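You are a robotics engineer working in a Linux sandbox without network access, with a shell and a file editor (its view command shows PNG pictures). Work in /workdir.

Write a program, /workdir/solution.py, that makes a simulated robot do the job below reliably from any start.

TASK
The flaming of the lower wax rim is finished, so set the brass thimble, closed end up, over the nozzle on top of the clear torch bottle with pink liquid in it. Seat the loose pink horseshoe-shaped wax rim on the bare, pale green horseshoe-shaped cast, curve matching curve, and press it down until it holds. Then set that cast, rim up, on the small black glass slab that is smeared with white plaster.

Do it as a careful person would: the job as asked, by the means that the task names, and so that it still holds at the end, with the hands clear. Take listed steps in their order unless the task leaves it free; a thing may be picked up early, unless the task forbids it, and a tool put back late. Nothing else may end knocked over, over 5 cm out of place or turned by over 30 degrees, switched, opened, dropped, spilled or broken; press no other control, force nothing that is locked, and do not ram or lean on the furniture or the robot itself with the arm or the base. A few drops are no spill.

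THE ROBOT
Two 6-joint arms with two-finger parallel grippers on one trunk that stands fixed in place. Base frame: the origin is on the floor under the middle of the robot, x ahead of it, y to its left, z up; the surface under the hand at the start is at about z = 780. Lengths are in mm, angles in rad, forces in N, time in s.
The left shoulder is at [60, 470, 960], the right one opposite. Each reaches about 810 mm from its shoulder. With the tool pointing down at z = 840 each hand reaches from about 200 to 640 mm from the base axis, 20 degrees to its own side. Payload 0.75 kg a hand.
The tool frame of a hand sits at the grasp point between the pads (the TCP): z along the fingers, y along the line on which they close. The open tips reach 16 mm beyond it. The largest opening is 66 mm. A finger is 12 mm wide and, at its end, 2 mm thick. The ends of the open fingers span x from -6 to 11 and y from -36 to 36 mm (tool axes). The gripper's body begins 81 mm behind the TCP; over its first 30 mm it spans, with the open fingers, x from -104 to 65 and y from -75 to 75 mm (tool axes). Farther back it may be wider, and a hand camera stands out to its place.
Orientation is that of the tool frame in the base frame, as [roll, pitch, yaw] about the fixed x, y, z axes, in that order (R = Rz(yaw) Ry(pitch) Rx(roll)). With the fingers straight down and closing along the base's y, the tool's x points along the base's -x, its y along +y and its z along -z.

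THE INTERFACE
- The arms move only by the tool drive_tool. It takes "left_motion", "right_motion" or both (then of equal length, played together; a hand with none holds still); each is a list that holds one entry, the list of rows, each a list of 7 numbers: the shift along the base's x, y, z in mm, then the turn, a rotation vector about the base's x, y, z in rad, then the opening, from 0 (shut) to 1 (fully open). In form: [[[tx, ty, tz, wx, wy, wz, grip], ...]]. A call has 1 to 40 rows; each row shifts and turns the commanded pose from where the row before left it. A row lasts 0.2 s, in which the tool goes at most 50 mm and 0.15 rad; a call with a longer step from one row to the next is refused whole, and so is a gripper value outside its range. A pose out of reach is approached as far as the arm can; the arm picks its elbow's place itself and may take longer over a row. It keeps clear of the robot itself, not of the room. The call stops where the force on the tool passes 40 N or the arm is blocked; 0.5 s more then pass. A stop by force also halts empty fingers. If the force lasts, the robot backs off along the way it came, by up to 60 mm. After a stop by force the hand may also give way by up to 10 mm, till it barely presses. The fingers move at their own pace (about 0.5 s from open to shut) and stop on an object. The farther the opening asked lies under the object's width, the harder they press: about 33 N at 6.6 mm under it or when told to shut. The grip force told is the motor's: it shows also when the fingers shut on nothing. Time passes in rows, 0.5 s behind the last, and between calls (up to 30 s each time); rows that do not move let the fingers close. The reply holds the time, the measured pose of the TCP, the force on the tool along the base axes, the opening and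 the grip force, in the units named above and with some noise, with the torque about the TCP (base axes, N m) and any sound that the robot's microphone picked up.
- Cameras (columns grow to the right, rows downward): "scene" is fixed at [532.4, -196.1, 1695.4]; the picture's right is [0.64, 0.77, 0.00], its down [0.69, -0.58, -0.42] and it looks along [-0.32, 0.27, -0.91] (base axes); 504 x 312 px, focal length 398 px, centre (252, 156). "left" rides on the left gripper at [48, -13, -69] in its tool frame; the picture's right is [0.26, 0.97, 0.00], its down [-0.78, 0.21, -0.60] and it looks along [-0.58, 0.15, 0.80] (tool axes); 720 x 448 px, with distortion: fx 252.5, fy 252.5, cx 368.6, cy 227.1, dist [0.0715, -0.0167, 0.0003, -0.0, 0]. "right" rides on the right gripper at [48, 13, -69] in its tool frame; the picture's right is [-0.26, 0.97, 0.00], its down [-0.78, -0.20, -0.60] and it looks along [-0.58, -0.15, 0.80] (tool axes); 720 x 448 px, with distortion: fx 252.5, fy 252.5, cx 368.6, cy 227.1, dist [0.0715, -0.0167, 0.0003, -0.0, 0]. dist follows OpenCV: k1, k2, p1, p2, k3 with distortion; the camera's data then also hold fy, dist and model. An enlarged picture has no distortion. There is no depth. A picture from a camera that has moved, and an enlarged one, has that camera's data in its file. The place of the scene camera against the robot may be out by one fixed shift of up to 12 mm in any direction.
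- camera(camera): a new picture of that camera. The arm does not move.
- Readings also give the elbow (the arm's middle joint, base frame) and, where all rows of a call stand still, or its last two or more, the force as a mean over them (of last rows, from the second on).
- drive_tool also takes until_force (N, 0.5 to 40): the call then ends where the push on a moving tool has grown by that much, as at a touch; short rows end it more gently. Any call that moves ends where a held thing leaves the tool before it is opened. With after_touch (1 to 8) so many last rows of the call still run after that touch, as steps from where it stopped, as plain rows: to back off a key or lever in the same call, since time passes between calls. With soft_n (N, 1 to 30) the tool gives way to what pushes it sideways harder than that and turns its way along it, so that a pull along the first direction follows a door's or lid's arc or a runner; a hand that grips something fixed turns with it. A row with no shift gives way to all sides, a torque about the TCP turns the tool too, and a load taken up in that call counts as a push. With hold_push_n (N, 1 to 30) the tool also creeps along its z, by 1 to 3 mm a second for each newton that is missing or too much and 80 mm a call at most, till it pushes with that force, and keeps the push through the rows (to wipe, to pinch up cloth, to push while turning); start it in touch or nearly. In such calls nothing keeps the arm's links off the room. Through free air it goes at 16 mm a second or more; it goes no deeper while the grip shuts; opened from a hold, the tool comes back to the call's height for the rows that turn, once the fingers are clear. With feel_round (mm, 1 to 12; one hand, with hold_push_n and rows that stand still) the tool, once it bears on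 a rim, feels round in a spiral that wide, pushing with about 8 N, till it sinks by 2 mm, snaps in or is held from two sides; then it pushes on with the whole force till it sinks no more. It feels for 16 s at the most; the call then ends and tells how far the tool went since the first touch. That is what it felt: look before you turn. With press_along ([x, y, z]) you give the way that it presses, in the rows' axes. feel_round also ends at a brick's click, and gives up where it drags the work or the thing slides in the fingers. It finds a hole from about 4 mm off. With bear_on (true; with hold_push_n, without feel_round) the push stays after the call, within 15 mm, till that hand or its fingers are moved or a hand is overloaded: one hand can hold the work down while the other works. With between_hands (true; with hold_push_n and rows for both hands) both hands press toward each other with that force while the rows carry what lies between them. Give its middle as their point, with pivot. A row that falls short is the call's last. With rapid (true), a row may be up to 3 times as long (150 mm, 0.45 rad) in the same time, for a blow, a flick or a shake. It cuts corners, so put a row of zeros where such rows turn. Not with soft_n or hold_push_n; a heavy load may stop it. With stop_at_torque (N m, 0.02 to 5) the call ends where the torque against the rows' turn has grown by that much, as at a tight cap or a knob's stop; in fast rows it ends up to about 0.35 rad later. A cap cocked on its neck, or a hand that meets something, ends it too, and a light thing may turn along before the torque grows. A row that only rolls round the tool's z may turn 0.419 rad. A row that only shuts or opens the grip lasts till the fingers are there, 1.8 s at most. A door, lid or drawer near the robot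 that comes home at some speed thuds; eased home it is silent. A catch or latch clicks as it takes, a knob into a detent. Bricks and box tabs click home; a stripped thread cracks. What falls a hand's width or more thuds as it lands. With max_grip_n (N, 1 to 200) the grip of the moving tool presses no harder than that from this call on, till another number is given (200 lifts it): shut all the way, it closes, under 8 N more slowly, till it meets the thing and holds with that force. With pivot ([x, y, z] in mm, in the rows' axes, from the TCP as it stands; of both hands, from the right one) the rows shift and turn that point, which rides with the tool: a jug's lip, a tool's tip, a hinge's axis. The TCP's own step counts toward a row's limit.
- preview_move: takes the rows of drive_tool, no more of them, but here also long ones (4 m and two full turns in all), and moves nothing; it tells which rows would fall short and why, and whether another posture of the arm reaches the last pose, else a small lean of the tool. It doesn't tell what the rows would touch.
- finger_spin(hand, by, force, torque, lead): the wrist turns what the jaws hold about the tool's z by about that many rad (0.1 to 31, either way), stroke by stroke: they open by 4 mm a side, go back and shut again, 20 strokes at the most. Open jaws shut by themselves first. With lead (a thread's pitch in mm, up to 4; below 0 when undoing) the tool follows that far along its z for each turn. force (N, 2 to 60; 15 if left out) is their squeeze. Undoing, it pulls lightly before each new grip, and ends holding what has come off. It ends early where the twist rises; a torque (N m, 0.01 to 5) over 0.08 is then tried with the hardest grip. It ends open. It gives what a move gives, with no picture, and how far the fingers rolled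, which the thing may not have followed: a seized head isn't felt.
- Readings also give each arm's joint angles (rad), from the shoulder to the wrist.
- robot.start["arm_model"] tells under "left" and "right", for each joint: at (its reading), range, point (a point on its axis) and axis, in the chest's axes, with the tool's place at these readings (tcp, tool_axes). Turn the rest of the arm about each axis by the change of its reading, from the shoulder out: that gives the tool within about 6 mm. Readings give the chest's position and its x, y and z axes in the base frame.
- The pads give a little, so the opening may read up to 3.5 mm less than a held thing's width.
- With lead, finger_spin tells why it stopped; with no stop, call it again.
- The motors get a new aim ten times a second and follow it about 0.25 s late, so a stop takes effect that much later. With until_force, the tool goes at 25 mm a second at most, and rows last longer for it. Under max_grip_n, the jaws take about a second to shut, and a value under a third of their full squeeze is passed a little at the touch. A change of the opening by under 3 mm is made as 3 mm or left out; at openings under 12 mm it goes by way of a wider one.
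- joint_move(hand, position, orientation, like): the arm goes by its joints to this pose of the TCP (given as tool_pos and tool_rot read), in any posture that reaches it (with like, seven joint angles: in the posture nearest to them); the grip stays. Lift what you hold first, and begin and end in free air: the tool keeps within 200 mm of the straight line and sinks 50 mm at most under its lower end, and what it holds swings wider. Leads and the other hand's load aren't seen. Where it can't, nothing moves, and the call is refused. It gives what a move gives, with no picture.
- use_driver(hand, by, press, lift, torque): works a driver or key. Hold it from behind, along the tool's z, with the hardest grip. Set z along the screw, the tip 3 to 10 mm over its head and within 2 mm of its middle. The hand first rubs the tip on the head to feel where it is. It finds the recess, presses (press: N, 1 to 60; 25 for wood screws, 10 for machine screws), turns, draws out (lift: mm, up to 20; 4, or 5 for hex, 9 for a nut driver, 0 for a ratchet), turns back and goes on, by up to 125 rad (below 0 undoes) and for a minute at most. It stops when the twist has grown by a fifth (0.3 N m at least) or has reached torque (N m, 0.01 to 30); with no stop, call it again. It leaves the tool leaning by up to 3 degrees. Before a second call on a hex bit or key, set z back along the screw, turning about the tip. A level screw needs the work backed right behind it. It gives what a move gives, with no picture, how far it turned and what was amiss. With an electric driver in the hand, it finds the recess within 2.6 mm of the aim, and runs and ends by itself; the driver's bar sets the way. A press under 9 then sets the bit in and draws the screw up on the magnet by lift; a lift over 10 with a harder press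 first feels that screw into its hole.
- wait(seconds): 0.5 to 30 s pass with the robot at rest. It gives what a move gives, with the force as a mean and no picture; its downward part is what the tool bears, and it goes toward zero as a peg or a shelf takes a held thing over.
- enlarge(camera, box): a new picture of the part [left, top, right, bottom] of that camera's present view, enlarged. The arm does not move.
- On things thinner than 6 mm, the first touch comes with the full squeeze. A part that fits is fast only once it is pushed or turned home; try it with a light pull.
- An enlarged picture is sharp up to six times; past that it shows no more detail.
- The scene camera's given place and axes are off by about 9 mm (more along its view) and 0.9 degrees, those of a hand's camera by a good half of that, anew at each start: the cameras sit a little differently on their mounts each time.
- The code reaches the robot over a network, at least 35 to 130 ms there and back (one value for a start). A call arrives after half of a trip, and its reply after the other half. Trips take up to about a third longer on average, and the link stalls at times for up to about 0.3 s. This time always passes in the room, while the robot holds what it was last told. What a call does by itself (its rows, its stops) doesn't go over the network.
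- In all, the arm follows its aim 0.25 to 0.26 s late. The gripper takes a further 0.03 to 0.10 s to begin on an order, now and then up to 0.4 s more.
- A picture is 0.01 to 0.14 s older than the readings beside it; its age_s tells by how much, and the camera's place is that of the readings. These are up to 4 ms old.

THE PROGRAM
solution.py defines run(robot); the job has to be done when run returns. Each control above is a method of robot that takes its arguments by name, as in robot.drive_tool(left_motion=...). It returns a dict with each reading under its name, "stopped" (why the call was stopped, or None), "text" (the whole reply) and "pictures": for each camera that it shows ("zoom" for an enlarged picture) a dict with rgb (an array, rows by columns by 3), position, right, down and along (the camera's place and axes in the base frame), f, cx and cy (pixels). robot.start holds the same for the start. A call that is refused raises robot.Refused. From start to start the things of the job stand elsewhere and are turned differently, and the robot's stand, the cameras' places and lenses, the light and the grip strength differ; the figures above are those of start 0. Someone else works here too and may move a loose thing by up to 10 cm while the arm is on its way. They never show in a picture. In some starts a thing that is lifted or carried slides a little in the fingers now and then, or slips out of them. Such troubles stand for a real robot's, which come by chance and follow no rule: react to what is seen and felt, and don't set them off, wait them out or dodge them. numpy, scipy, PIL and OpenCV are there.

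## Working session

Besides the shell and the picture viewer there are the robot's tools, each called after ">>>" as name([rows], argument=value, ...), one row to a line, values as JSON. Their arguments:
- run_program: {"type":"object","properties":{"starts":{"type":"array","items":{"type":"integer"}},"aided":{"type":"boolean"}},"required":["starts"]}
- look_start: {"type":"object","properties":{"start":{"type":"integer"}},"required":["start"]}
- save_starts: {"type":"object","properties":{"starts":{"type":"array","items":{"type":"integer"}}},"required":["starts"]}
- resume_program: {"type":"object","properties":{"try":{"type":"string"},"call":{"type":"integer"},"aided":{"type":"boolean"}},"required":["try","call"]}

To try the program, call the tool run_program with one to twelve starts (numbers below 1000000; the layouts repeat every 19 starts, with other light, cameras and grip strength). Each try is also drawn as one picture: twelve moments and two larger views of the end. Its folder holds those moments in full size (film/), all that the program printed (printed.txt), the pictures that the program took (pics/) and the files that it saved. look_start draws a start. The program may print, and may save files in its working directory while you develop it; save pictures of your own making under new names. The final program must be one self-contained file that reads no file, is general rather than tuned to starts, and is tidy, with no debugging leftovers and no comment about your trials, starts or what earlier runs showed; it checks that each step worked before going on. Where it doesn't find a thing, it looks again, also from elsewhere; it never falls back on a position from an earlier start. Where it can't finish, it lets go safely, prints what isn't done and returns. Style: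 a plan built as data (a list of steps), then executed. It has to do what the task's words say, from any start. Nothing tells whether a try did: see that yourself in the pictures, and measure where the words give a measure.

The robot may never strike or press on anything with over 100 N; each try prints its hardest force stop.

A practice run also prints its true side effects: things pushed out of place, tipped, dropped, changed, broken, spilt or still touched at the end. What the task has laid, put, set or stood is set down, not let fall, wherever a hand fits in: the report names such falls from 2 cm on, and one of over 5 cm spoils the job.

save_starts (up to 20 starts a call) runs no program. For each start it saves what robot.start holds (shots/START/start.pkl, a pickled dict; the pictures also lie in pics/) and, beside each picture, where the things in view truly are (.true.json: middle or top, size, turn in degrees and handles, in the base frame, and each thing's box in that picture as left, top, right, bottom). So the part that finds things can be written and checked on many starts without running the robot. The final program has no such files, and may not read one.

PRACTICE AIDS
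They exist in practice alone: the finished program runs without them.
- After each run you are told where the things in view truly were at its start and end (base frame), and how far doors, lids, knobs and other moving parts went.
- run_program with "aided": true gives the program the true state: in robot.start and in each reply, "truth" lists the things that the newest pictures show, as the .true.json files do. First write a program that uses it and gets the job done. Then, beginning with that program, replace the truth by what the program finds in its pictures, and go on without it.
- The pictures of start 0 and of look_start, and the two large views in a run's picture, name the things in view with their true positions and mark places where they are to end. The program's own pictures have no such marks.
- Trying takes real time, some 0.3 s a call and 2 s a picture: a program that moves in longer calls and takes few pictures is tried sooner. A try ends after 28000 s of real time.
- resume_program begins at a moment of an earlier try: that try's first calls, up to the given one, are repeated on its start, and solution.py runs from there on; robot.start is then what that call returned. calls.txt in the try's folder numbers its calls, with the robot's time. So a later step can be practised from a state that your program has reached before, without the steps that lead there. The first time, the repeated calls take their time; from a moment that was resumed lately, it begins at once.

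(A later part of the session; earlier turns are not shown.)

View /tmp/a.png

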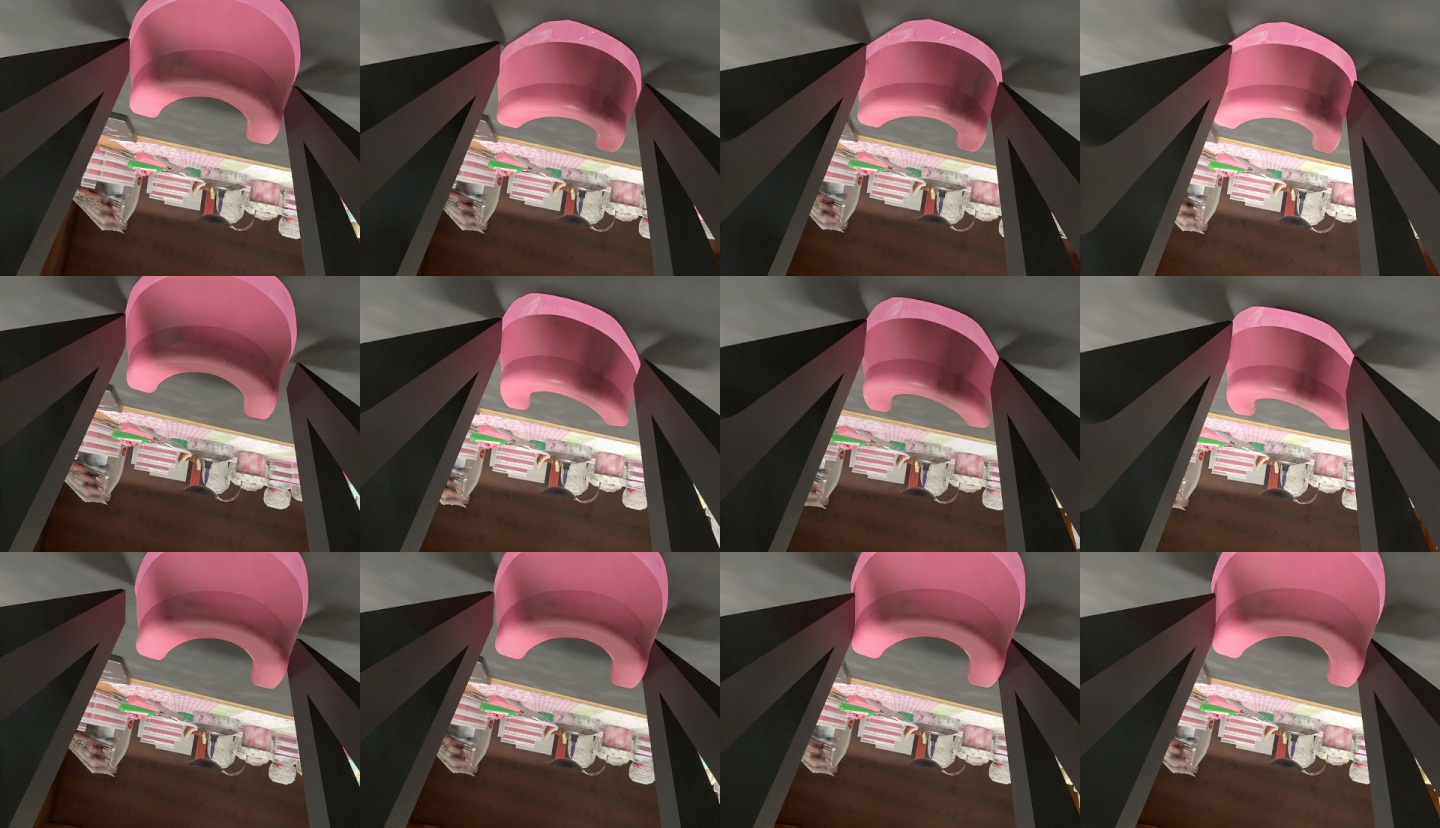

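```bash
cd /workdir; wc -l src/*.py; cat src/a_head.py src/b_arm.py
```

```text
   89 src/a_head.py
   58 src/b_arm.py
  106 src/d_vision.py
  233 src/e_models.py
  109 src/f_survey.py
  184 src/g_hand.py
  205 src/h_bench.py
   99 src/i_room.py
  412 src/j_worker.py
   82 src/k_plan.py
 1577 total
import itertools
import math
import re
from collections import namedtuple

import cv2
import numpy as np
from scipy.linalg import block_diag
from scipy.spatial.transform import Rotation

UP = np.array([0.0, 0.0, 1.0])
TABLE = 780.0
FULL_OPENING = 66.0
DOWNWARD = np.diag([-1.0, 1.0, -1.0, 1.0])


# ------------------------------------------------------------------ geometry

def turn(vector):
    """Rotation matrix of a rotation vector."""
    return cv2.Rodrigues(np.asarray(vector, float))[0]


def turn_vector(matrix):
    return Rotation.from_matrix(matrix).as_rotvec()


def frame(position=(0, 0, 0), rotation=np.eye(3)):
    pose = np.eye(4)
    pose[:3, :3], pose[:3, 3] = rotation, position
    return pose


def upright(x, y, z, yaw=0.0):
    return frame((x, y, z), turn(UP * yaw))


def small(vector):
    """Pose of a shift and a rotation vector."""
    return frame(vector[:3], turn(vector[3:]))


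def difference(pose):
    """Shift and rotation vector of a pose."""
    return np.r_[pose[:3, 3], turn_vector(pose[:3, :3])]


def inverse(pose):
    return frame(-pose[:3, :3].T @ pose[:3, 3], pose[:3, :3].T)


def apply(pose, points):
    return np.asarray(points, float) @ pose[:3, :3].T + pose[:3, 3]


def twists(pose):
    """How small shifts and turns along a pose's own axes move everything that rides on it."""
    rotation = pose[:3, :3]
    return np.block([[rotation, np.cross(pose[:3, 3], rotation.T).T], [np.zeros((3, 3)), rotation]])


def raised(pose, height):
    return frame(UP * height) @ pose


def yaw_of(pose):
    return math.atan2(pose[1, 0] - pose[0, 1], pose[0, 0] + pose[1, 1])


def tilt_of(pose):
    return math.acos(np.clip(pose[2, 2], -1, 1))


def wrapped(angle):
    return (angle + math.pi) % (2 * math.pi) - math.pi


def unit(vector):
    return vector / np.linalg.norm(vector, axis=-1, keepdims=True)


def angle_about(axis, a, b):
    """The turn about the axis that takes a toward b."""
    return math.atan2(np.linalg.det([axis, a, b]), a @ b - (a @ axis) * (b @ axis))


def pointing(heading, lean=0.0):
    """Tool rotation whose camera faces the heading, the fingers leaning that way from straight down."""
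    return turn(UP * heading) @ turn([0, -lean, 0]) @ DOWNWARD[:3, :3]


# ------------------------------------------------------------------ the arms

class Kinematics:
    """One arm's six joints, the last three of which meet in the wrist."""

    JOINTS = [0, 1, 3, 4, 5, 6]

    def __init__(self, model, chest):
        self.rest = np.array(model["at"])[self.JOINTS]
        self.limits = np.array(model["range"])[self.JOINTS]
        self.points = np.array(model["point"])[self.JOINTS] + chest
        self.axes = unit(np.array(model["axis"])[self.JOINTS])
        rotation = Rotation.from_matrix(np.array(model["tool_axes"]).T).as_matrix()
        self.tool = frame(np.array(model["tcp"]) + chest, rotation)
        self.shoulder, self.elbow, self.wrist = self.points[[1, 2, 4]]
        self.links = np.linalg.norm([self.elbow - self.shoulder, self.wrist - self.elbow], axis=1)

    def chain(self, joints):
        """How each link has moved from its place in the model."""
        moved = [np.eye(4)]
        for axis, point, angle in zip(self.axes, self.points, joints - self.rest):
            rotation = turn(axis * angle)
            moved.append(moved[-1] @ frame(point - rotation @ point, rotation))
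        return moved[1:]

    def forward(self, joints):
        return self.chain(joints)[-1] @ self.tool

    def twists(self, joints):
        """How each joint moves everything that rides on the tool."""
        chain = self.chain(joints)
        axes = np.array([link[:3, :3] @ axis for link, axis in zip(chain, self.axes)])
        points = np.array([apply(link, point) for link, point in zip(chain, self.points)])
        return np.vstack([np.cross(points, axes).T, axes.T])

    def solve(self, pose):
        """Joint angles for a tool pose with the elbow up; None beyond the arm's length."""
        motion = pose @ inverse(self.tool)
        reach, first = apply(motion, self.wrist) - self.shoulder, self.wrist - self.shoulder
        upper, fore = self.links
        bend = [(v @ v - upper ** 2 - fore ** 2) / (2 * upper * fore) for v in (reach, first)]
        if abs(bend[0]) >= 1:
            return None
        a = self.axes
        q = np.zeros(6)
        q[0] = angle_about(a[0], first, reach)
        q[2] = math.acos(bend[0]) - math.acos(bend[1])
        bent = self.elbow - self.shoulder + turn(a[2] * q[2]) @ (self.wrist - self.elbow)
        q[1] = angle_about(a[1], bent, turn(-a[0] * q[0]) @ reach)
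        rest = (turn(a[0] * q[0]) @ turn(a[1] * q[1]) @ turn(a[2] * q[2])).T @ motion[:3, :3]
        along = rest @ a[5]
        offset = angle_about(a[4], a[3], a[5])
        q[4] = math.copysign(math.acos(np.clip(a[3] @ along, -1, 1)), offset) - offset
        q[3] = angle_about(a[3], turn(a[4] * q[4]) @ a[5], along)
        q[5] = angle_about(a[5], a[4], (turn(a[3] * q[3]) @ turn(a[4] * q[4])).T @ rest @ a[4])
        return wrapped(q + self.rest)
```

```bash
cd /workdir; cat src/i_room.py src/j_worker.py
```

```text
# ------------------------------------------------------------------ keeping clear of things

class Room:
    """What one hand, with whatever it holds, has to keep clear of."""

    # Boxes in the tool frame: the gripper's body, wrist, drive and camera, and a finger from its inner face outward.
    GRIPPER = np.array([[(-28, -76, -110), (28, 76, -62)], [(-36, -36, -230), (36, 36, -110)],
                        [(-110, -30, -132), (-30, 30, -81)], [(28, -25, -90), (67, 25, -58)]], float)
    FINGER = np.array([[(-10, 0, 0), (13, 9, 16)], [(-21, 0, -16), (18, 16, 0)], [(-26, 0, -28), (21, 22, -16)],
                       [(-30, 0, -40), (24, 27, -28)], [(-30, 0, -62), (28, 30, -40)]], float)
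    CORNERS = np.array([[(k >> axis) & 1 for axis in range(3)] for k in range(8)])
    STAND = np.array([(x, y, z, 8.0) for x, z in ((165, 852), (165, 810), (130, 852)) for y in range(-590, 591, 30)])
    FOREARM = 45.0

    def __init__(self, hand, width, things, other_hands=()):
        self.hand = hand
        finger = self.FINGER + [0, width / 2, 0]
        boxes, balls = [self.GRIPPER, finger, finger * [1, -1, 1]], [self.STAND, *map(self.balls_round, other_hands)]
        for thing in things:
            if thing.rides_on(hand):
                points = apply(inverse(hand.pose) @ thing.pose, thing.bulk)
                boxes.append([(points.min(0), points.max(0))])
            elif thing.place:
                balls.append(np.column_stack([apply(thing.pose, thing.bulk), np.full(len(thing.bulk), 2.0)]))
        boxes, self.balls = np.sort(np.vstack(boxes), axis=1), np.vstack(balls)
        self.low, self.high = boxes[:, 0], boxes[:, 1]
        self.corners = np.where(self.CORNERS[:, None], self.high, self.low)

    @staticmethod
    def forearm(hand, joints):
        link = hand.kinematics.chain(joints)[2]
        return apply(link, [hand.kinematics.elbow, hand.kinematics.wrist])

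    def balls_round(self, hand):
        along = [(0, 0, -20, 65), (-20, 0, -100, 100), (0, 0, -180, 55)]
        gripper = [(*apply(hand.pose, ball[:3]), ball[3]) for ball in along]
        return np.array(gripper + [(*point, 55) for point in np.linspace(*self.forearm(hand, hand.joints), 6)])

    def clearance(self, joints, at_work=False):
        """The least gap in a posture; at work, the fingers and their load may come down to the bench."""
        pose = self.hand.pose_at(joints)
        near = self.balls[np.linalg.norm(self.balls[:, :3] - apply(pose, UP * -90), axis=1) < self.balls[:, 3] + 210]
        points = apply(inverse(pose), near[:, :3])[:, None]
        gaps = np.linalg.norm(np.maximum(np.maximum(self.low - points, points - self.high), 0), axis=2) - near[:, 3:]
        elbow, wrist = self.forearm(self.hand, joints)
        share = np.clip((self.balls[:, :3] - elbow) @ (wrist - elbow) / self.hand.kinematics.links[1] ** 2, 0, 1)
        arm = np.linalg.norm(self.balls[:, :3] - elbow - np.outer(share, wrist - elbow), axis=1) - self.balls[:, 3]
        lowest = apply(pose, self.corners[:, :len(self.GRIPPER)] if at_work else self.corners)[..., 2].min()
        return min(gaps.min(initial=100.0), arm.min() - self.FOREARM, lowest - TABLE)

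    def strain(self, joints):
        """How awkward a posture is."""
        if joints is None or joints[2] < 0.55 or joints[4] < 0.22:
            return math.inf
        spare = np.minimum(joints - self.hand.kinematics.limits[:, 0], self.hand.kinematics.limits[:, 1] - joints)
        if spare.min() < 0.1:
            return math.inf
        return (6 * max(1.2 - joints[2], 0) ** 2 + 8 * max(0.65 - joints[4], 0) ** 2 + 0.4 * joints[3] ** 2
                + 0.03 * joints[5] ** 2 + 8 * (np.maximum(0.4 - spare, 0) ** 2).sum())

    def cost(self, pose, bound=math.inf, rise=0.0):
        """How awkward and how tight it is to work at a pose and at some height above it."""
        postures = [self.hand.joints_for(raised(pose, height)) for height in {0.0, rise}]
        strain = max(map(self.strain, postures))
        if strain >= bound:
            return math.inf
        gap = min(self.clearance(joints, at_work=True) for joints in postures)
        return strain + (max(35 - gap, 0) / 15) ** 2 if gap > 7 else math.inf

    def lifted(self, joints, height):
        """A posture that much higher: straight above if the arm reaches there, else swung up from the shoulder."""
        above = self.hand.joints_for(raised(self.hand.pose_at(joints), height))
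        return above if self.strain(above) < math.inf else joints - [0, height / 450, 0, 0, 0, 0]

    def route(self, goal):
        """The lowest way to a posture that keeps clear of everything."""
        hand, start = self.hand, self.hand.joints
        heights = [hand.pose_at(joints)[2, 3] for joints in (start, goal)]
        ends = [(hand.pose_at(joints)[:3, 3], self.clearance(joints)) for joints in (start, goal)]
        best = (-math.inf, None)
        for level in (0, *np.arange(min(heights) + 25, 1120, 25)):
            stops = [start] + [self.lifted(joints, level - height) for joints, height in zip((start, goal), heights) if level > height + 5] + [goal]
            spare = math.inf
            for joints in (joints for leg in zip(stops, stops[1:]) for joints in hand.swing(*leg, 20.0)):
                place = hand.pose_at(joints)[:3, 3]
                wanted = min(25.0, *(gap - 2 + 0.2 * np.linalg.norm((place - end)[:2]) for end, gap in ends))
                spare = min(spare, self.clearance(joints) - wanted)
                if spare < best[0]:
                    break
            if spare > best[0]:
                best = (spare, stops)
            if spare >= 0:
                break
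        LOG("route", hand.side, level, best[0], ends[0][1], ends[1][1])
        if best[0] < -12:
            raise Trouble(f"the {hand.side} hand has no free way")
        return [joints for leg in zip(best[1], best[1][1:]) for joints in hand.swing(*leg)]


# ------------------------------------------------------------------ handling the things

# The holds at which the fingers may take a thing (a point and a heading each), their leans with the best first,
# their opening beforehand, the width and the force with which they then hold it, and a cost for how poor a hold that is.
Grip = namedtuple("Grip", "holds leans opening width force drawback", defaults=[0.0])

ALL_ROUND = np.radians(np.arange(0, 360, 15))
ANY_TURN = [upright(0, 0, 0, yaw) for yaw in ALL_ROUND[::3]]

# A thing goes onto a target, into one of the seats given in the target's frame. It is carried by one of the grips.
# The spare grips and seats serve to set it aside, out of a tight spot. It comes down through the heights in turn
# and may end so many mm beside its seat. If the two make a whole, it is pressed home. The remedies are steps that
# right it if it has tumbled.
Step = namedtuple("Step", "words thing target grips spare_grips seats heights tolerance whole remedies spare_seats",
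                  defaults=[[], ANY_TURN, (20,), 20.0, None, [], ANY_TURN])

PINCH = np.array([1.0, 0.0, 11.0])
SIDESTEPS = [np.zeros(3)] + [turn(UP * angle) @ [radius, 0, 0] for radius in (30, 60) for angle in ALL_ROUND[::3]]
WELL_INSIDE = 345.0
SPARE_SPOTS = [frame((WELL_INSIDE + x, y, 0)) for x in (0, 45) for y in range(-160, 161, 40)]
ELBOW_ROOM = 90.0
LOOKOUTS = [(330, 130, 1030), (450, 250, 1030), (270, 330, 1030)]
PRESS_FORCES = (5, 9, 13, 17, 21, 25)
OFFERS = 2
PATIENCE = 24


def backed(pose, length):
    return pose @ frame(UP * -length)


class Worker:
    """Carries out steps, by sight."""

    def __init__(self, robot, models):
        self.robot, self.ear, self.offers = robot, Ear(), 0
        self.parked, self.doubtful, self.done = set(), set(), set()
        self.hands = [Hand(robot, side, self.ear) for side in ("left", "right")]
        self.cameras = {hand: Camera(robot, hand.side, hand) for hand in self.hands}
        self.cameras[None] = Camera(robot, "scene")
        self.things = {name: Thing(name, model) for name, model in {**models, "bench": BENCH}.items()}
        self.things["bench"].assume(frame(UP * TABLE), play=FINGER_FIT)
        self.bench = Bench(list(self.things.values()))
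        self.first_shots = [camera.shot(robot.start["pictures"][camera.name]) for camera in self.cameras.values()]
        for shot in self.first_shots[:2]:
            self.bench.calibrate(shot)

    def look_round(self, names):
        for name in names:
            self.bench.search(self.first_shots, [self.things[name]], ())

    # ---- moving about

    def room(self, hand, ignored=(), width=None):
        return Room(hand, width or hand.width, [thing for thing in self.bench.things if thing not in ignored])

    def travel(self, hand, pose):
        others = [other for other in self.hands if other is not hand]
        self.parked.discard(hand)
        hand.follow(Room(hand, hand.width, self.bench.things, others).route(hand.joints_for(pose)))

    def rise(self, hand, level):
        height = level - hand.pose[2, 3]
        if height > 5:
            hand.follow(hand.swing(hand.joints, self.room(hand).lifted(hand.joints, height)))

    def park(self, hand):
        if hand not in self.parked:
            self.travel(hand, frame((230, 330 * hand.sign, 1050), pointing(-0.6 * hand.sign)))
            self.parked.add(hand)

    def go_alone(self, hand, pose):
        for other in self.hands:
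            if other is not hand:
                self.park(other)
        self.travel(hand, pose)

    def come_to_view(self, hand, pose, thing):
        """Goes to a pose, or so far beside it that the camera sees the thing well."""
        room, camera = self.room(hand), self.cameras[hand]
        steps = [step for step in SIDESTEPS if step[0] > -1 or pose[0, 3] + step[0] > WELL_INSIDE]
        costs = [(room.cost(frame(step) @ pose), step) for step in steps]
        views = [(self.bench.in_view(camera, frame(step) @ pose, thing), cost, step) for cost, step in costs if cost < math.inf]
        if not views:
            raise Trouble(f"the {hand.side} hand cannot get near the {thing.name}")
        most = max(seen for seen, _, _ in views) + 1.0
        seen, _, step = max(views, key=lambda view: min(view[0] / most, 0.85) - 0.05 * view[1] - 0.003 * np.linalg.norm(view[2]))
        LOG("view", thing.name, step, seen, most)
        self.go_alone(hand, frame(step) @ pose)

    # ---- looking

    def locate(self, things, hints=()):
        """Searches for any of the things: from where the hands are, then from higher up, then from elsewhere."""
        for level in (TABLE + 90, TABLE + 230):
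            for hand in self.hands:
                self.rise(hand, level)
            if self.bench.search([camera.wide() for camera in self.cameras.values()], things, hints):
                return True
        for x, y, z in LOOKOUTS:
            for hand in self.hands:
                self.go_alone(hand, frame((x, y * hand.sign, z), pointing(-0.5 * hand.sign, 0.55)))
                if self.bench.search([self.cameras[hand].wide(), self.cameras[None].wide()], things, hints):
                    return True
        return False

    def check_ends(self, thing):
        """Looks at one end of a cup from near by, to tell which way round it is."""
        cup, middle, views = thing.model.cup, apply(thing.pose, UP * thing.model.level), []
        for hand in self.hands:
            room = self.room(hand)
            for heading, lean in itertools.product(ALL_ROUND[::2], (0.1, 0.5)):
                pose = backed(frame(middle, pointing(heading, lean)), 90.0)
                facing = abs((thing.pose @ cup.frame)[:3, 2] @ unit(middle - (pose @ self.cameras[hand].mount.pose)[:3, 3]))
                views.append((room.cost(pose) - 12 * min(facing, 0.7), hand, pose))
        cost, hand, pose = min(views, key=lambda view: view[0])
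        if cost == math.inf:
            self.bench.forget(thing)
            raise Trouble(f"no hand can get near the {thing.name}")
        self.go_alone(hand, pose)
        shot = self.cameras[hand].close_up([thing], 20.0)
        if not self.bench.spot(shot, thing, least=self.bench.GOOD):
            self.bench.forget(thing)
            raise Trouble(f"the {thing.name} is not where it was")
        self.doubtful.clear()
        if wrong_way_round(shot.picture, relation(shot.chain, thing.chain())[0] @ cup.frame):
            pose = thing.pose @ upright(0, 0, 0, cup.turn)
            self.bench.forget(thing)
            self.things[cup.reverse].assume(pose, play=FALLEN)

    def find_both(self, step):
        """Finds whichever of a step's two things is missing; one may lie on the other, or have tumbled."""
        thing, target, seat = self.things[step.thing], self.things[step.target], step.seats[0]
        tumbled_forms = [self.things[remedy.thing] for remedy in step.remedies]
        for forms, other, link in (([thing, *tumbled_forms], target, seat), ([target], thing, inverse(seat))):
            if not any(form.place for form in forms):
                self.doubtful.update(form for form in forms if form.model.cup)
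                hints = [other.pose @ link] if other.place and not other.bearer else []
                if not self.locate(forms, [hint for hint in hints if hint[2, 3] > TABLE - 5]):
                    raise Trouble(f"the {forms[0].name} is nowhere to be seen", PATIENCE // 3)
            for form in forms:
                if form.place and form in self.doubtful:
                    self.check_ends(form)

    def look(self, hand, *things):
        """Fits anew those of the things that a hand's camera should see; gives those that it did see."""
        camera = self.cameras[hand]
        if hand.grip == 0 and not hand.holding():
            raise Trouble(f"the {hand.side} hand has lost its hold")
        if self.ear.last == "pop":
            raise Trouble("a joint has popped apart")
        things = [thing for thing in things if self.bench.in_view(camera, hand.pose, thing) > 60]
        shot = things and camera.close_up(things, 16.0)
        seen = [thing for thing in things if self.bench.spot(shot, thing)]
        for thing in things:
            if thing not in seen and thing.bearer is not hand:
                self.bench.forget(thing)
                raise Trouble(f"the {thing.name} is not where it was")
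        return seen

    def align(self, hand, goal, things, tolerance):
        """Glides to a goal that is worked out anew after each look at the things."""
        for _ in range(4):
            hand.glide(goal())
            self.look(hand, *things)
            miss = difference(inverse(hand.pose) @ goal())
            LOG("align", miss * [1, 1, 1, 57, 57, 57])
            if np.abs(miss * [1, 1, 0.6, 25, 25, 25]).max() < tolerance:
                return

    def seated(self, step):
        """Whether the thing is in one of its seats."""
        thing, target = self.things[step.thing], self.things[step.target]
        for seat in step.seats:
            miss = inverse(target.pose @ seat) @ thing.pose
            if (np.linalg.norm(miss[:2, 3]) < step.tolerance and abs(miss[2, 3]) < 3.5 and tilt_of(miss) < 0.11
                    and abs(yaw_of(miss)) < 0.2):
                return True
        return False

    def under(self, thing):
        """The things on which a thing lies."""
        return [other for other in self.bench.things if other.place and other is not thing
                and other.pose[2, 3] < thing.pose[2, 3] - 3 and np.linalg.norm((other.pose - thing.pose)[:2, 3]) < 50]

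    # ---- choosing

    def on_free_bench(self, step):
        """The step with its seats repeated all over the free part of the bench that both hands reach."""
        thing = self.things[step.thing]
        taken = np.vstack([apply(other.pose, other.bulk) for other in self.bench.things if other.place and other is not thing])
        free = np.array([np.linalg.norm((taken - spot[:3, 3])[:, :2], axis=1).min(initial=ELBOW_ROOM)
                         * (np.linalg.norm((thing.pose - spot)[:2, 3]) > 30) for spot in SPARE_SPOTS])
        spots = [spot for spot, space in zip(SPARE_SPOTS, free) if space >= 0.9 * free.max()]
        return step._replace(seats=[spot @ seat for spot in spots for seat in step.seats])

    def set_aside(self, step):
        """Sets a step's thing down on the bench, by any of its grips."""
        aside = Step("set aside", step.thing, "bench", step.grips + step.spare_grips, seats=step.spare_seats)
        self.carry_out(self.on_free_bench(aside))

    def best_seat(self, room, step, grasp, bound=math.inf):
        """The cost of the easiest seat for a thing held in a grasp, and that seat."""
        best = (bound, None)
        for seat in step.seats:
            cost = room.cost(self.things[step.target].pose @ seat @ grasp, best[0], step.heights[0])
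            best = (cost, seat) if cost < best[0] else best
        return best

    def best_grasp(self, step):
        """The hand, the grip and the tool's pose in the thing's frame that suit both ends of a step best."""
        thing, target, best = self.things[step.thing], self.things[step.target], (math.inf, None, None, None)
        for grip in step.grips:
            for hand in self.hands:
                fetch = self.room(hand, [thing, *self.under(thing)], grip.opening)
                deliver = self.room(hand, [thing, target], grip.opening)
                for lean in grip.leans:
                    grasps = [frame(point, pointing(heading, lean)) @ frame(-PINCH) for point, heading in grip.holds]
                    drawback = grip.drawback + 2 * (lean - grip.leans[0]) ** 2
                    costs = [fetch.cost(thing.pose @ grasp, best[0] - drawback, 40.0) + drawback for grasp in grasps]
                    for k in np.argsort(costs)[:2]:
                        if costs[k] < best[0]:
                            cost, seat = self.best_seat(deliver, step, grasps[k], best[0] - costs[k])
                            best = best if seat is None else (costs[k] + cost, hand, grip, grasps[k])
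        LOG("grasp", best[0], best[1] and (best[1].side, best[2].opening, (thing.pose @ best[3])[:3, 2] * 57))
        return best[1:]

    # ---- skills

    def take(self, hand, thing, grip, grasp):
        hand.open(grip.opening)
        self.align(hand, lambda: backed(thing.pose @ grasp, 32.0), [thing], 3.0)
        self.align(hand, lambda: thing.pose @ grasp, [thing], 2.0)
        hand.shut(grip.width, grip.force)
        LOG("width", hand.width, hand.squeeze)
        play = difference(inverse(hand.pose) @ thing.pose @ grasp) * [1, 0, 1, 0, 1, 0]
        thing.assume(hand.pose @ small(play) @ inverse(grasp), hand, GRIPPED)
        self.offers = 0
        if not hand.holding():
            raise Trouble(f"the fingers missed the {thing.name}")

    def set_down(self, hand, step, seat):
        thing, target = self.things[step.thing], self.things[step.target]

        def goal(height):
            return raised(target.pose @ seat @ inverse(thing.place.pose), height)

        self.come_to_view(hand, goal(step.heights[0] + 12), target)
        self.look(hand, thing, target)
        for height in step.heights:
            self.align(hand, lambda: goal(height), [thing, target], 1.5)
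        self.offers += 1
        hand.lower(goal(0))
        self.look(hand, thing, target)
        LOG("rel", difference(inverse(target.pose @ seat) @ thing.pose) * [1, 1, 1, 57, 57, 57])
        if step.target != "bench" and not self.seated(step):
            hand.glide(raised(hand.pose, step.heights[0]))
            raise Trouble(f"the {thing.name} did not come to rest on the {target.name}")

    def fasten(self, hand, step):
        """Presses the held thing home, then tries the joint with a light pull."""
        thing, target = self.things[step.thing], self.things[step.target]
        hand.press(thing.pose[:3, 3], PRESS_FORCES)
        self.look(hand, thing, target)
        LOG("rel", difference(inverse(target.pose @ step.seats[0]) @ thing.pose) * [1, 1, 1, 57, 57, 57])
        down, lying, floor = hand.pose, target.pose, target.pose[2, 3]
        target.assume(lying, thing, JOINED)
        try:
            hand.glide(raised(down, 16.0))
            shot = self.cameras[hand].close_up([thing, target], 16.0)
            self.bench.spot(shot, thing)
            holds = hand.holding() and self.bench.spot(shot, target, may_have_moved=False)
            if holds:
                hand.lower(down)
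                lying = target.pose
        finally:
            target.assume(upright(*lying[:2, 3], floor, yaw_of(lying)))
        if not holds:
            self.ear.last = None if hand.holding() else self.ear.last
            raise Trouble(f"the {thing.name} does not hold on the {target.name}")

    def let_go(self, hand, step):
        """Opens the hand, draws it back and looks whether the thing stays in its seat."""
        thing, target = self.things[step.thing], self.things[step.target]
        thing.assume(thing.pose, target, SET_DOWN)
        hand.open()
        hand.glide(backed(hand.pose, 55.0))
        seen = self.look(hand, target, thing)
        LOG("rel", difference(inverse(target.pose) @ thing.pose) * [1, 1, 1, 57, 57, 57])
        if step.target != "bench" and not (thing in seen and self.seated(step)):
            raise Trouble(f"the {thing.name} is not well seated on the {target.name}")

    def fetch(self, step):
        """Takes the thing in the grasp that suits the step, unless it turns out to be in its seat already."""
        thing = self.things[step.thing]
        hand, grip, grasp = self.best_grasp(step)
        if hand is None and step.spare_grips:
            self.set_aside(step)
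            hand, grip, grasp = self.best_grasp(step)
        if hand is None:
            self.bench.forget(thing)
            raise Trouble(f"no hand can take the {thing.name} to the {step.target}", PATIENCE // 6)
        self.come_to_view(hand, backed(thing.pose @ grasp, 70.0), thing)
        if thing in self.look(hand, thing, *self.under(thing)) and self.seated(step) and not step.whole:
            return
        self.take(hand, thing, grip, grasp)
        if not self.seated(step):
            hand.glide(raised(hand.pose, 25.0))
            self.look(hand, thing)

    def deliver(self, hand, step):
        """Brings the held thing to the easiest seat, or sets it aside if the grasp will not do."""
        thing, target = self.things[step.thing], self.things[step.target]
        _, seat = self.best_seat(self.room(hand, [target]), step, inverse(thing.place.pose))
        if step.spare_grips and (seat is None or self.offers >= OFFERS):
            self.set_aside(step)
            raise Trouble(f"the {thing.name} has to be taken anew")
        if seat is None:
            raise Trouble(f"the {hand.side} hand cannot set the {thing.name} down")
        self.set_down(hand, step, seat)

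    def carry_out(self, step):
        """Does what is left to do of a step."""
        thing, target = self.things[step.thing], self.things[step.target]
        self.find_both(step)
        for remedy in step.remedies:
            if self.things[remedy.thing].place:
                self.carry_out(self.on_free_bench(remedy))
                self.bench.forget(self.things[remedy.thing])
                raise Trouble(f"the {thing.name} had tumbled")
        if thing.bearer not in self.hands:
            self.fetch(step)
        if thing.bearer in self.hands:
            hand = thing.bearer
            if not self.seated(step):
                self.deliver(hand, step)
            if step.whole:
                self.fasten(hand, step)
            self.let_go(hand, step)
        if step.whole:
            self.things[step.whole].assume(target.pose)
            self.bench.forget(target)

    # ---- seeing the job through

    def notice_losses(self):
        """Opens a hand that has lost its hold and lifts it clear."""
        for hand in self.hands:
            if hand.grip == 0 and not hand.holding():
                self.bench.forget(hand)
                hand.open()
                self.rise(hand, hand.pose[2, 3] + 45)

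    def come_apart(self, step):
        """Whether a whole has popped apart or is to be seen no more; if so, its parts count singly again."""
        thing, target, whole = (self.things[name] for name in (step.thing, step.target, step.whole))
        if self.ear.last != "pop" and (whole.place or self.locate([whole])):
            return False
        thing.play = target.play = FALLEN
        if whole.bearer in self.hands:
            thing.assume(whole.pose @ step.seats[0], whole.bearer, GRIPPED)
        self.bench.forget(whole)
        thing.hints = target.hints = whole.hints
        self.ear.last = None
        return True

    def advance(self, steps):
        """Does, in their order, the steps that are not done or have come undone, and draws the hands clear."""
        self.notice_losses()
        for number, step in enumerate(steps):
            if step.whole and step.words in self.done and self.come_apart(step):
                self.done -= {later.words for later in steps[number:]}
        if self.ear.last == "pop":
            self.ear.last = None
        for step in steps:
            if step.words not in self.done:
                self.carry_out(step)
                self.done.add(step.words)
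        for hand in self.hands:
            self.park(hand)

    def review(self, steps):
        """Strikes off again each step whose thing the scene camera does not show where it was set."""
        for step in steps:
            thing = self.things[step.thing]
            if not (step.whole or self.bench.spot(self.cameras[None].close_up([thing], 20.0), thing) and self.seated(step)):
                self.bench.forget(thing)
                self.done.remove(step.words)

    def wind_up(self, steps):
        """Sets down what a hand still holds and draws the hands clear."""
        self.notice_losses()
        for step in [each for step in steps for each in (step, *step.remedies)]:
            if self.things[step.thing].bearer in self.hands:
                self.set_aside(step)
        for hand in self.hands:
            self.park(hand)

    def persist(self, action, steps):
        """Repeats an action that runs into trouble; tells whether it came off in the end."""
        patience = PATIENCE
        while patience > 0:
            try:
                action(steps)
                return True
            except (Trouble, self.robot.Refused) as trouble:
                LOG("TROUBLE", trouble)
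                print(trouble)
                patience -= trouble.weight if isinstance(trouble, Trouble) else 1
        return False
```

```bash
cd /workdir; cat src/k_plan.py; cat dev/squirt.py; cat dev/hook.py
```

```text
# ------------------------------------------------------------------ the job

def seats_on_slab():
    """For each turn that has one, the best place at which the cast stands well inside the slab and off the lump."""
    (low, high), seats = (LUMP.min((0, 1))[:2], LUMP.max((0, 1))[:2]), []
    places = np.mgrid[-32:0:2, -18:12:2].reshape(2, -1).T
    for yaw in ALL_ROUND:
        points = apply(upright(0, 0, 0, yaw), all_points(CAST))
        spread = points[:, :2] + places[:, None]
        edge = (SLAB_SIZE[:2] / 2 - np.abs(spread[:, points[:, 2] < 1])).min((1, 2))
        gap = np.linalg.norm(spread - np.clip(spread, low, high), axis=2).min(1)
        margins = np.minimum(edge, gap)
        if margins.max() > 4.5:
            seats.append(upright(*places[margins.argmax()], SLAB_SIZE[2], yaw))
    return seats


RIM_SEAT = frame((-0.2, -3.0, 13.0))
ON_ITS_SIDE = Cup(frame((-17.0, 0, 14.45), turn([0, math.pi / 2, 0])), "toppled thimble", math.pi)
ON_ITS_HEAD = Cup(frame((0, 0, 34.0), turn([0, math.pi, 0])), "thimble", 0.0)
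MODELS = {"thimble": THIMBLE, "torch": TORCH, "rim": RIM, "cast": CAST, "slab": SLAB}
LATER_MODELS = {"cast with the rim": joined(RIM, RIM_SEAT, CAST),
                "toppled thimble": tumbled(THIMBLE, ON_ITS_SIDE, level=14.0, turn_step=15),
                "upturned thimble": tumbled(THIMBLE, ON_ITS_HEAD)}


def thimble_grips():
    """Leaning so that the camera sees its side; as a spare, with less opening and leaning either way."""
    grip = Grip([(UP * 15, heading) for heading in ALL_ROUND], (0.1, 0.0, 0.25, 0.4, 0.55, 0.7), FULL_OPENING, 29.0, 26)
    return [grip], [grip._replace(leans=(0.0, 0.3, 0.6, -0.3, -0.6), opening=46.0, drawback=2.0)]


def tipping(words, thing, height, half_length):
    """The step that takes the tumbled thimble aslant by its middle and tips it so far that it settles on its next face."""
    ways, short = [(UP * height, heading) for heading in (0.0, math.pi)], 0.25
    from_above = Grip(ways, (0.0, 0.3, -0.3, 0.6), 50.0, 29.0, 26)
    aslant = [from_above._replace(holds=ways[:1], leans=(-0.6, -0.52, -0.68)), from_above._replace(holds=ways[1:], leans=(0.72, 0.62, 0.82))]
    middle = UP * (half_length * math.cos(short) + height * math.sin(short))
    tipped = frame(middle, turn([0, short - math.pi / 2, 0])) @ frame(UP * -height)
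    return Step(words, thing, "bench", aslant, [from_above], [each @ tipped for each in ANY_TURN], spare_seats=ANY_TURN[2::4])


def rim_grips(seat):
    """Across both arms of a rim that lies in this seat; as a spare, by its wall. Softly, as wax cracks.

    Fingers that lean far would squeeze the tapering arch out ahead of them, or hook it from inside.
    """
    sides, wall = (math.pi / 2, -math.pi / 2), apply(seat, horseshoe(RIM_CURVE, (-0.85, 0.85), [(-1, 15.5), (0, 15.5)]))
    across = [(apply(seat, (0, 10, 15.0)), side) for side in sides]
    facing_ends, facing_bend = ([(middle, angle_about(UP, np.eye(3)[0], outer - middle) + side * math.copysign(1, middle[0]))
                                 for middle, outer in wall] for side in sides)
    return ([Grip(across, (0.2, 0.05, -0.1, -0.25, -0.4, 0.32, 0.45), FULL_OPENING, 52.0, 13)],
            [Grip(facing_ends, (0.0, 0.15, 0.3, 0.45, 0.58, -0.2, -0.4, -0.6), 32.0, 12.0, 11, 2.0),
             Grip(facing_bend, (0.0, -0.15, -0.3, 0.2, 0.4, 0.6, 0.75), 32.0, 12.0, 11, 2.0)])


def plan():
    return [
        Step("set the thimble over the torch's nozzle", "thimble", "torch", *thimble_grips(),
             [upright(0, 0, 128.5, yaw) for yaw in ALL_ROUND], (39, 20), 6.0,
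             remedies=[tipping("lay the thimble on its side", "upturned thimble", 17.0, 14.45),
                       tipping("stand the thimble up", "toppled thimble", 14.45, 17.0)]),
        Step("seat the rim on the cast and press it until it holds", "rim", "cast", *rim_grips(np.eye(4)),
             [RIM_SEAT], (22, 10), 5.0, whole="cast with the rim"),
        Step("set the cast on the slab", "cast with the rim", "slab", *rim_grips(RIM_SEAT),
             seats_on_slab(), (22, 12), 7.0),
    ]


def run(robot):
    steps, worker = plan(), Worker(robot, {**MODELS, **LATER_MODELS})
    worker.look_round(MODELS)
    if worker.persist(worker.advance, steps):
        worker.review(steps)
        if worker.persist(worker.advance, steps):
            return
    worker.persist(worker.wind_up, steps)
    for step in steps:
        if step.words not in worker.done:
            print("Not done:", step.words)


# dev only: which holds across the rim let it slide out as the fingers shut
def run(robot):
    steps, w = plan(), Worker(robot, {**MODELS, **LATER_MODELS})
    w.look_round(MODELS); rim = w.things['rim']; hand = w.hands[0]
    def home(_):
        w.notice_losses(); w.find_both(steps[1])
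        st = Step('x', 'rim', 'bench', rim_grips(np.eye(4))[1], seats=[upright(0, 0, 0, -math.pi / 2)])
        taken = np.vstack([apply(o.pose, o.bulk) for o in w.bench.things if o.place and o is not rim])
        spots = [frame((x, y, 0)) for x in (330, 350) for y in range(-20, 261, 20)]
        s = max(spots, key=lambda s: min(np.linalg.norm((taken - s[:3, 3] - d)[:, :2], axis=1).min() for d in ([0, 0, 0], [40, 0, 0])))
        w.carry_out(st._replace(seats=[s @ st.seats[0]]))
    w.persist(home, None)
    rng = np.random.default_rng(int(abs(robot.start['left_tool_pos'][2] * 10))); tally = {}
    for lean, y in [(l, round(rng.uniform(7, 12), 1)) for l in [0.35] * 12 + [0.2] * 6 + [0.45] * 4 + [-0.4] * 2]:
        g = rim_grips(np.eye(4))[0][0]; grasp = frame((0, y, 15), pointing(math.pi / 2, lean)) @ frame(-PINCH)
        if w.room(hand, [rim]).cost(rim.pose @ grasp, rise=40.) == math.inf: print(lean, y, 'n/a'); continue
        try:
            w.come_to_view(hand, backed(rim.pose @ grasp, 70.), rim); w.look(hand, rim); before = rim.pose
            w.take(hand, rim, g, grasp); wd, sq = hand.width, hand.squeeze; w.look(hand, rim)
            rim.assume(upright(*rim.pose[:2, 3], TABLE, yaw_of(rim.pose)), play=FALLEN); hand.open(); hand.glide(backed(hand.pose, 55.)); w.look(hand, rim)
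            tally.setdefault(lean, []).append(round(difference(inverse(before) @ rim.pose)[1]))
        except Trouble as t:
            print(lean, y, 'TROUBLE', t); w.persist(home, None)
    print(tally)
    wall = rim_grips(np.eye(4))[1][0]; cases = [(k, l) for k in range(6) for l in (0.45, 0.6, 0.75, -0.45, -0.6)]; n = 0
    for c in rng.permutation(len(cases)):
        k, l = cases[c]; st = w.on_free_bench(Step('x', 'rim', 'bench', [wall._replace(holds=[wall.holds[k]], leans=(l,))]))
        if n >= 8 or w.best_grasp(st)[0] is None: continue
        n += 1
        try:
            w.fetch(st); h = rim.bearer; wd = h.width; m = rim.place.miss() * [1, 1, 1, 57, 57, 57]; w.carry_out(st); print('wall', k, l, h.side, wd, np.round(m).astype(int))
        except Trouble as t:
            print('wall', k, l, 'TROUBLE', t); w.persist(home, None)


import pickle, time, os
np.set_printoptions(precision=1, suppress=True, linewidth=220)
DEV = dict(truth={}, n=0, last={}, file=None, calls=0)
TN = {'thimble': 'tall snuffing thimble', 'torch': 'alcohol torch', 'rim': 'lower wax rim', 'cast': 'lower jaw cast', 'slab': 'mixing slab', 'cast with the rim': 'lower jaw cast', 'toppled thimble': 'tall snuffing thimble', 'upturned thimble': 'tall snuffing thimble'}
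def fmt(x):
    if isinstance(x, (float, np.floating)): return f'{x:.2f}'
    return str(x)
def LOG(*a):
    if DEV['file'] is None: DEV['file'] = open('dev.txt', 'w', buffering=1)
    if a[0] == 'examine':
        _, shot, hidden, thing, fit, contrast = a; DEV['last'][id(fit)] = (hidden, contrast, fit); return
    if a[0] in ('accept', 'reject'):
        thing, shot, find = a[1:4]; DEV['n'] += 1; txt = ''
        if find.fit is not None:
            hidden, contrast, _ = DEV['last'][id(find.fit)]; p = shot.picture
            im = np.clip(np.exp(np.moveaxis(p.colours, 0, 2)) * shot.camera.grey - 8, 0, 255).astype('u1')[..., ::-1].copy(); cov = hidden.copy()
            for part in thing.model.parts:
                X, n, l = part.solid.outline(p, find.fit.pose, cov)
                if len(X):
                    for u in p.project(apply(find.fit.pose, X)): cv2.circle(im, tuple((u * 8).astype(int)), 9, (255, 0, 0) if a[0] == 'accept' else (0, 0, 255), -1, cv2.LINE_AA, 3)
            im[cv2.morphologyEx(hidden, cv2.MORPH_GRADIENT, np.ones((2, 2))) > 0] = (0, 200, 200)
            cv2.imwrite(f"v{DEV['n']:03d}_{thing.name}.jpg", im)
            txt = f'con {contrast:.2f} ag {find.fit.agreement:.2f} len {find.fit.length:.0f}'
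        if a[0] == 'accept':
            P = thing.pose; T = DEV['truth'].get(TN[thing.name]); mid = {'thimble': 17, 'torch': 63, 'rim': 10.4, 'cast': 10.5, 'slab': 2.5, 'cast with the rim': 10.5, 'toppled thimble': 14.45, 'upturned thimble': 17}[thing.name]
            txt += f" sur {fmt(a[4])} at {apply(P, UP * mid)} yaw {math.degrees(yaw_of(P)):.1f} tilt {math.degrees(tilt_of(P)):.1f}"
            if thing.bearer: txt += f" rel {difference(thing.place.pose @ (DOWNWARD if isinstance(thing.bearer, Hand) and 0 else np.eye(4)))[:3]} miss {thing.place.miss() * [1, 1, 1, 57, 57, 57]}"
            if T: txt += f" TRUE {T['centre']} {T.get('yaw')} {T.get('tilt')}"
        a = (a[0], f"v{DEV['n']:03d}", thing.name, shot.camera.name, f'merit {find.merit:.2f}', txt); DEV['last'] = dict(list(DEV['last'].items())[-30:])
    print(f"[{DEV['calls']}]", *map(fmt, a), file=DEV['file'])
class Rec:
    def __init__(s, r):
        s.r = r; s.start = r.start; s.Refused = r.Refused; s.log = [dict(f='start', rep=s.pack(r.start), k={})]; s.note(r.start)
    def note(s, rep):
        for t in rep.get('truth', []): DEV['truth'][t['name']] = t
    def pack(s, rep):
        return {**rep, 'pictures': {c: {**p, 'rgb': cv2.imencode('.png', p['rgb'])[1]} for c, p in rep['pictures'].items()}}
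    def __getattr__(s, n):
        def f(**k):
            rep = getattr(s.r, n)(**k); s.log.append(dict(f=n, k=k, rep=s.pack(rep))); s.note(rep); DEV['calls'] += 1
            if n == 'drive_tool':
                first = rep['text'].split('clock:')[0].strip(); extra = [l for l in rep['text'].split('\n') if 'sound' in l or 'heard' in l]
                if first or extra: LOG('TEXT', first, extra)
            return rep
        return f
    def save(s): pickle.dump(s.log, open('log.pkl', 'wb'))
plain_run = run
def run(robot):
    rb = Rec(robot)
    try: plain_run(rb)
    finally: rb.save()
```

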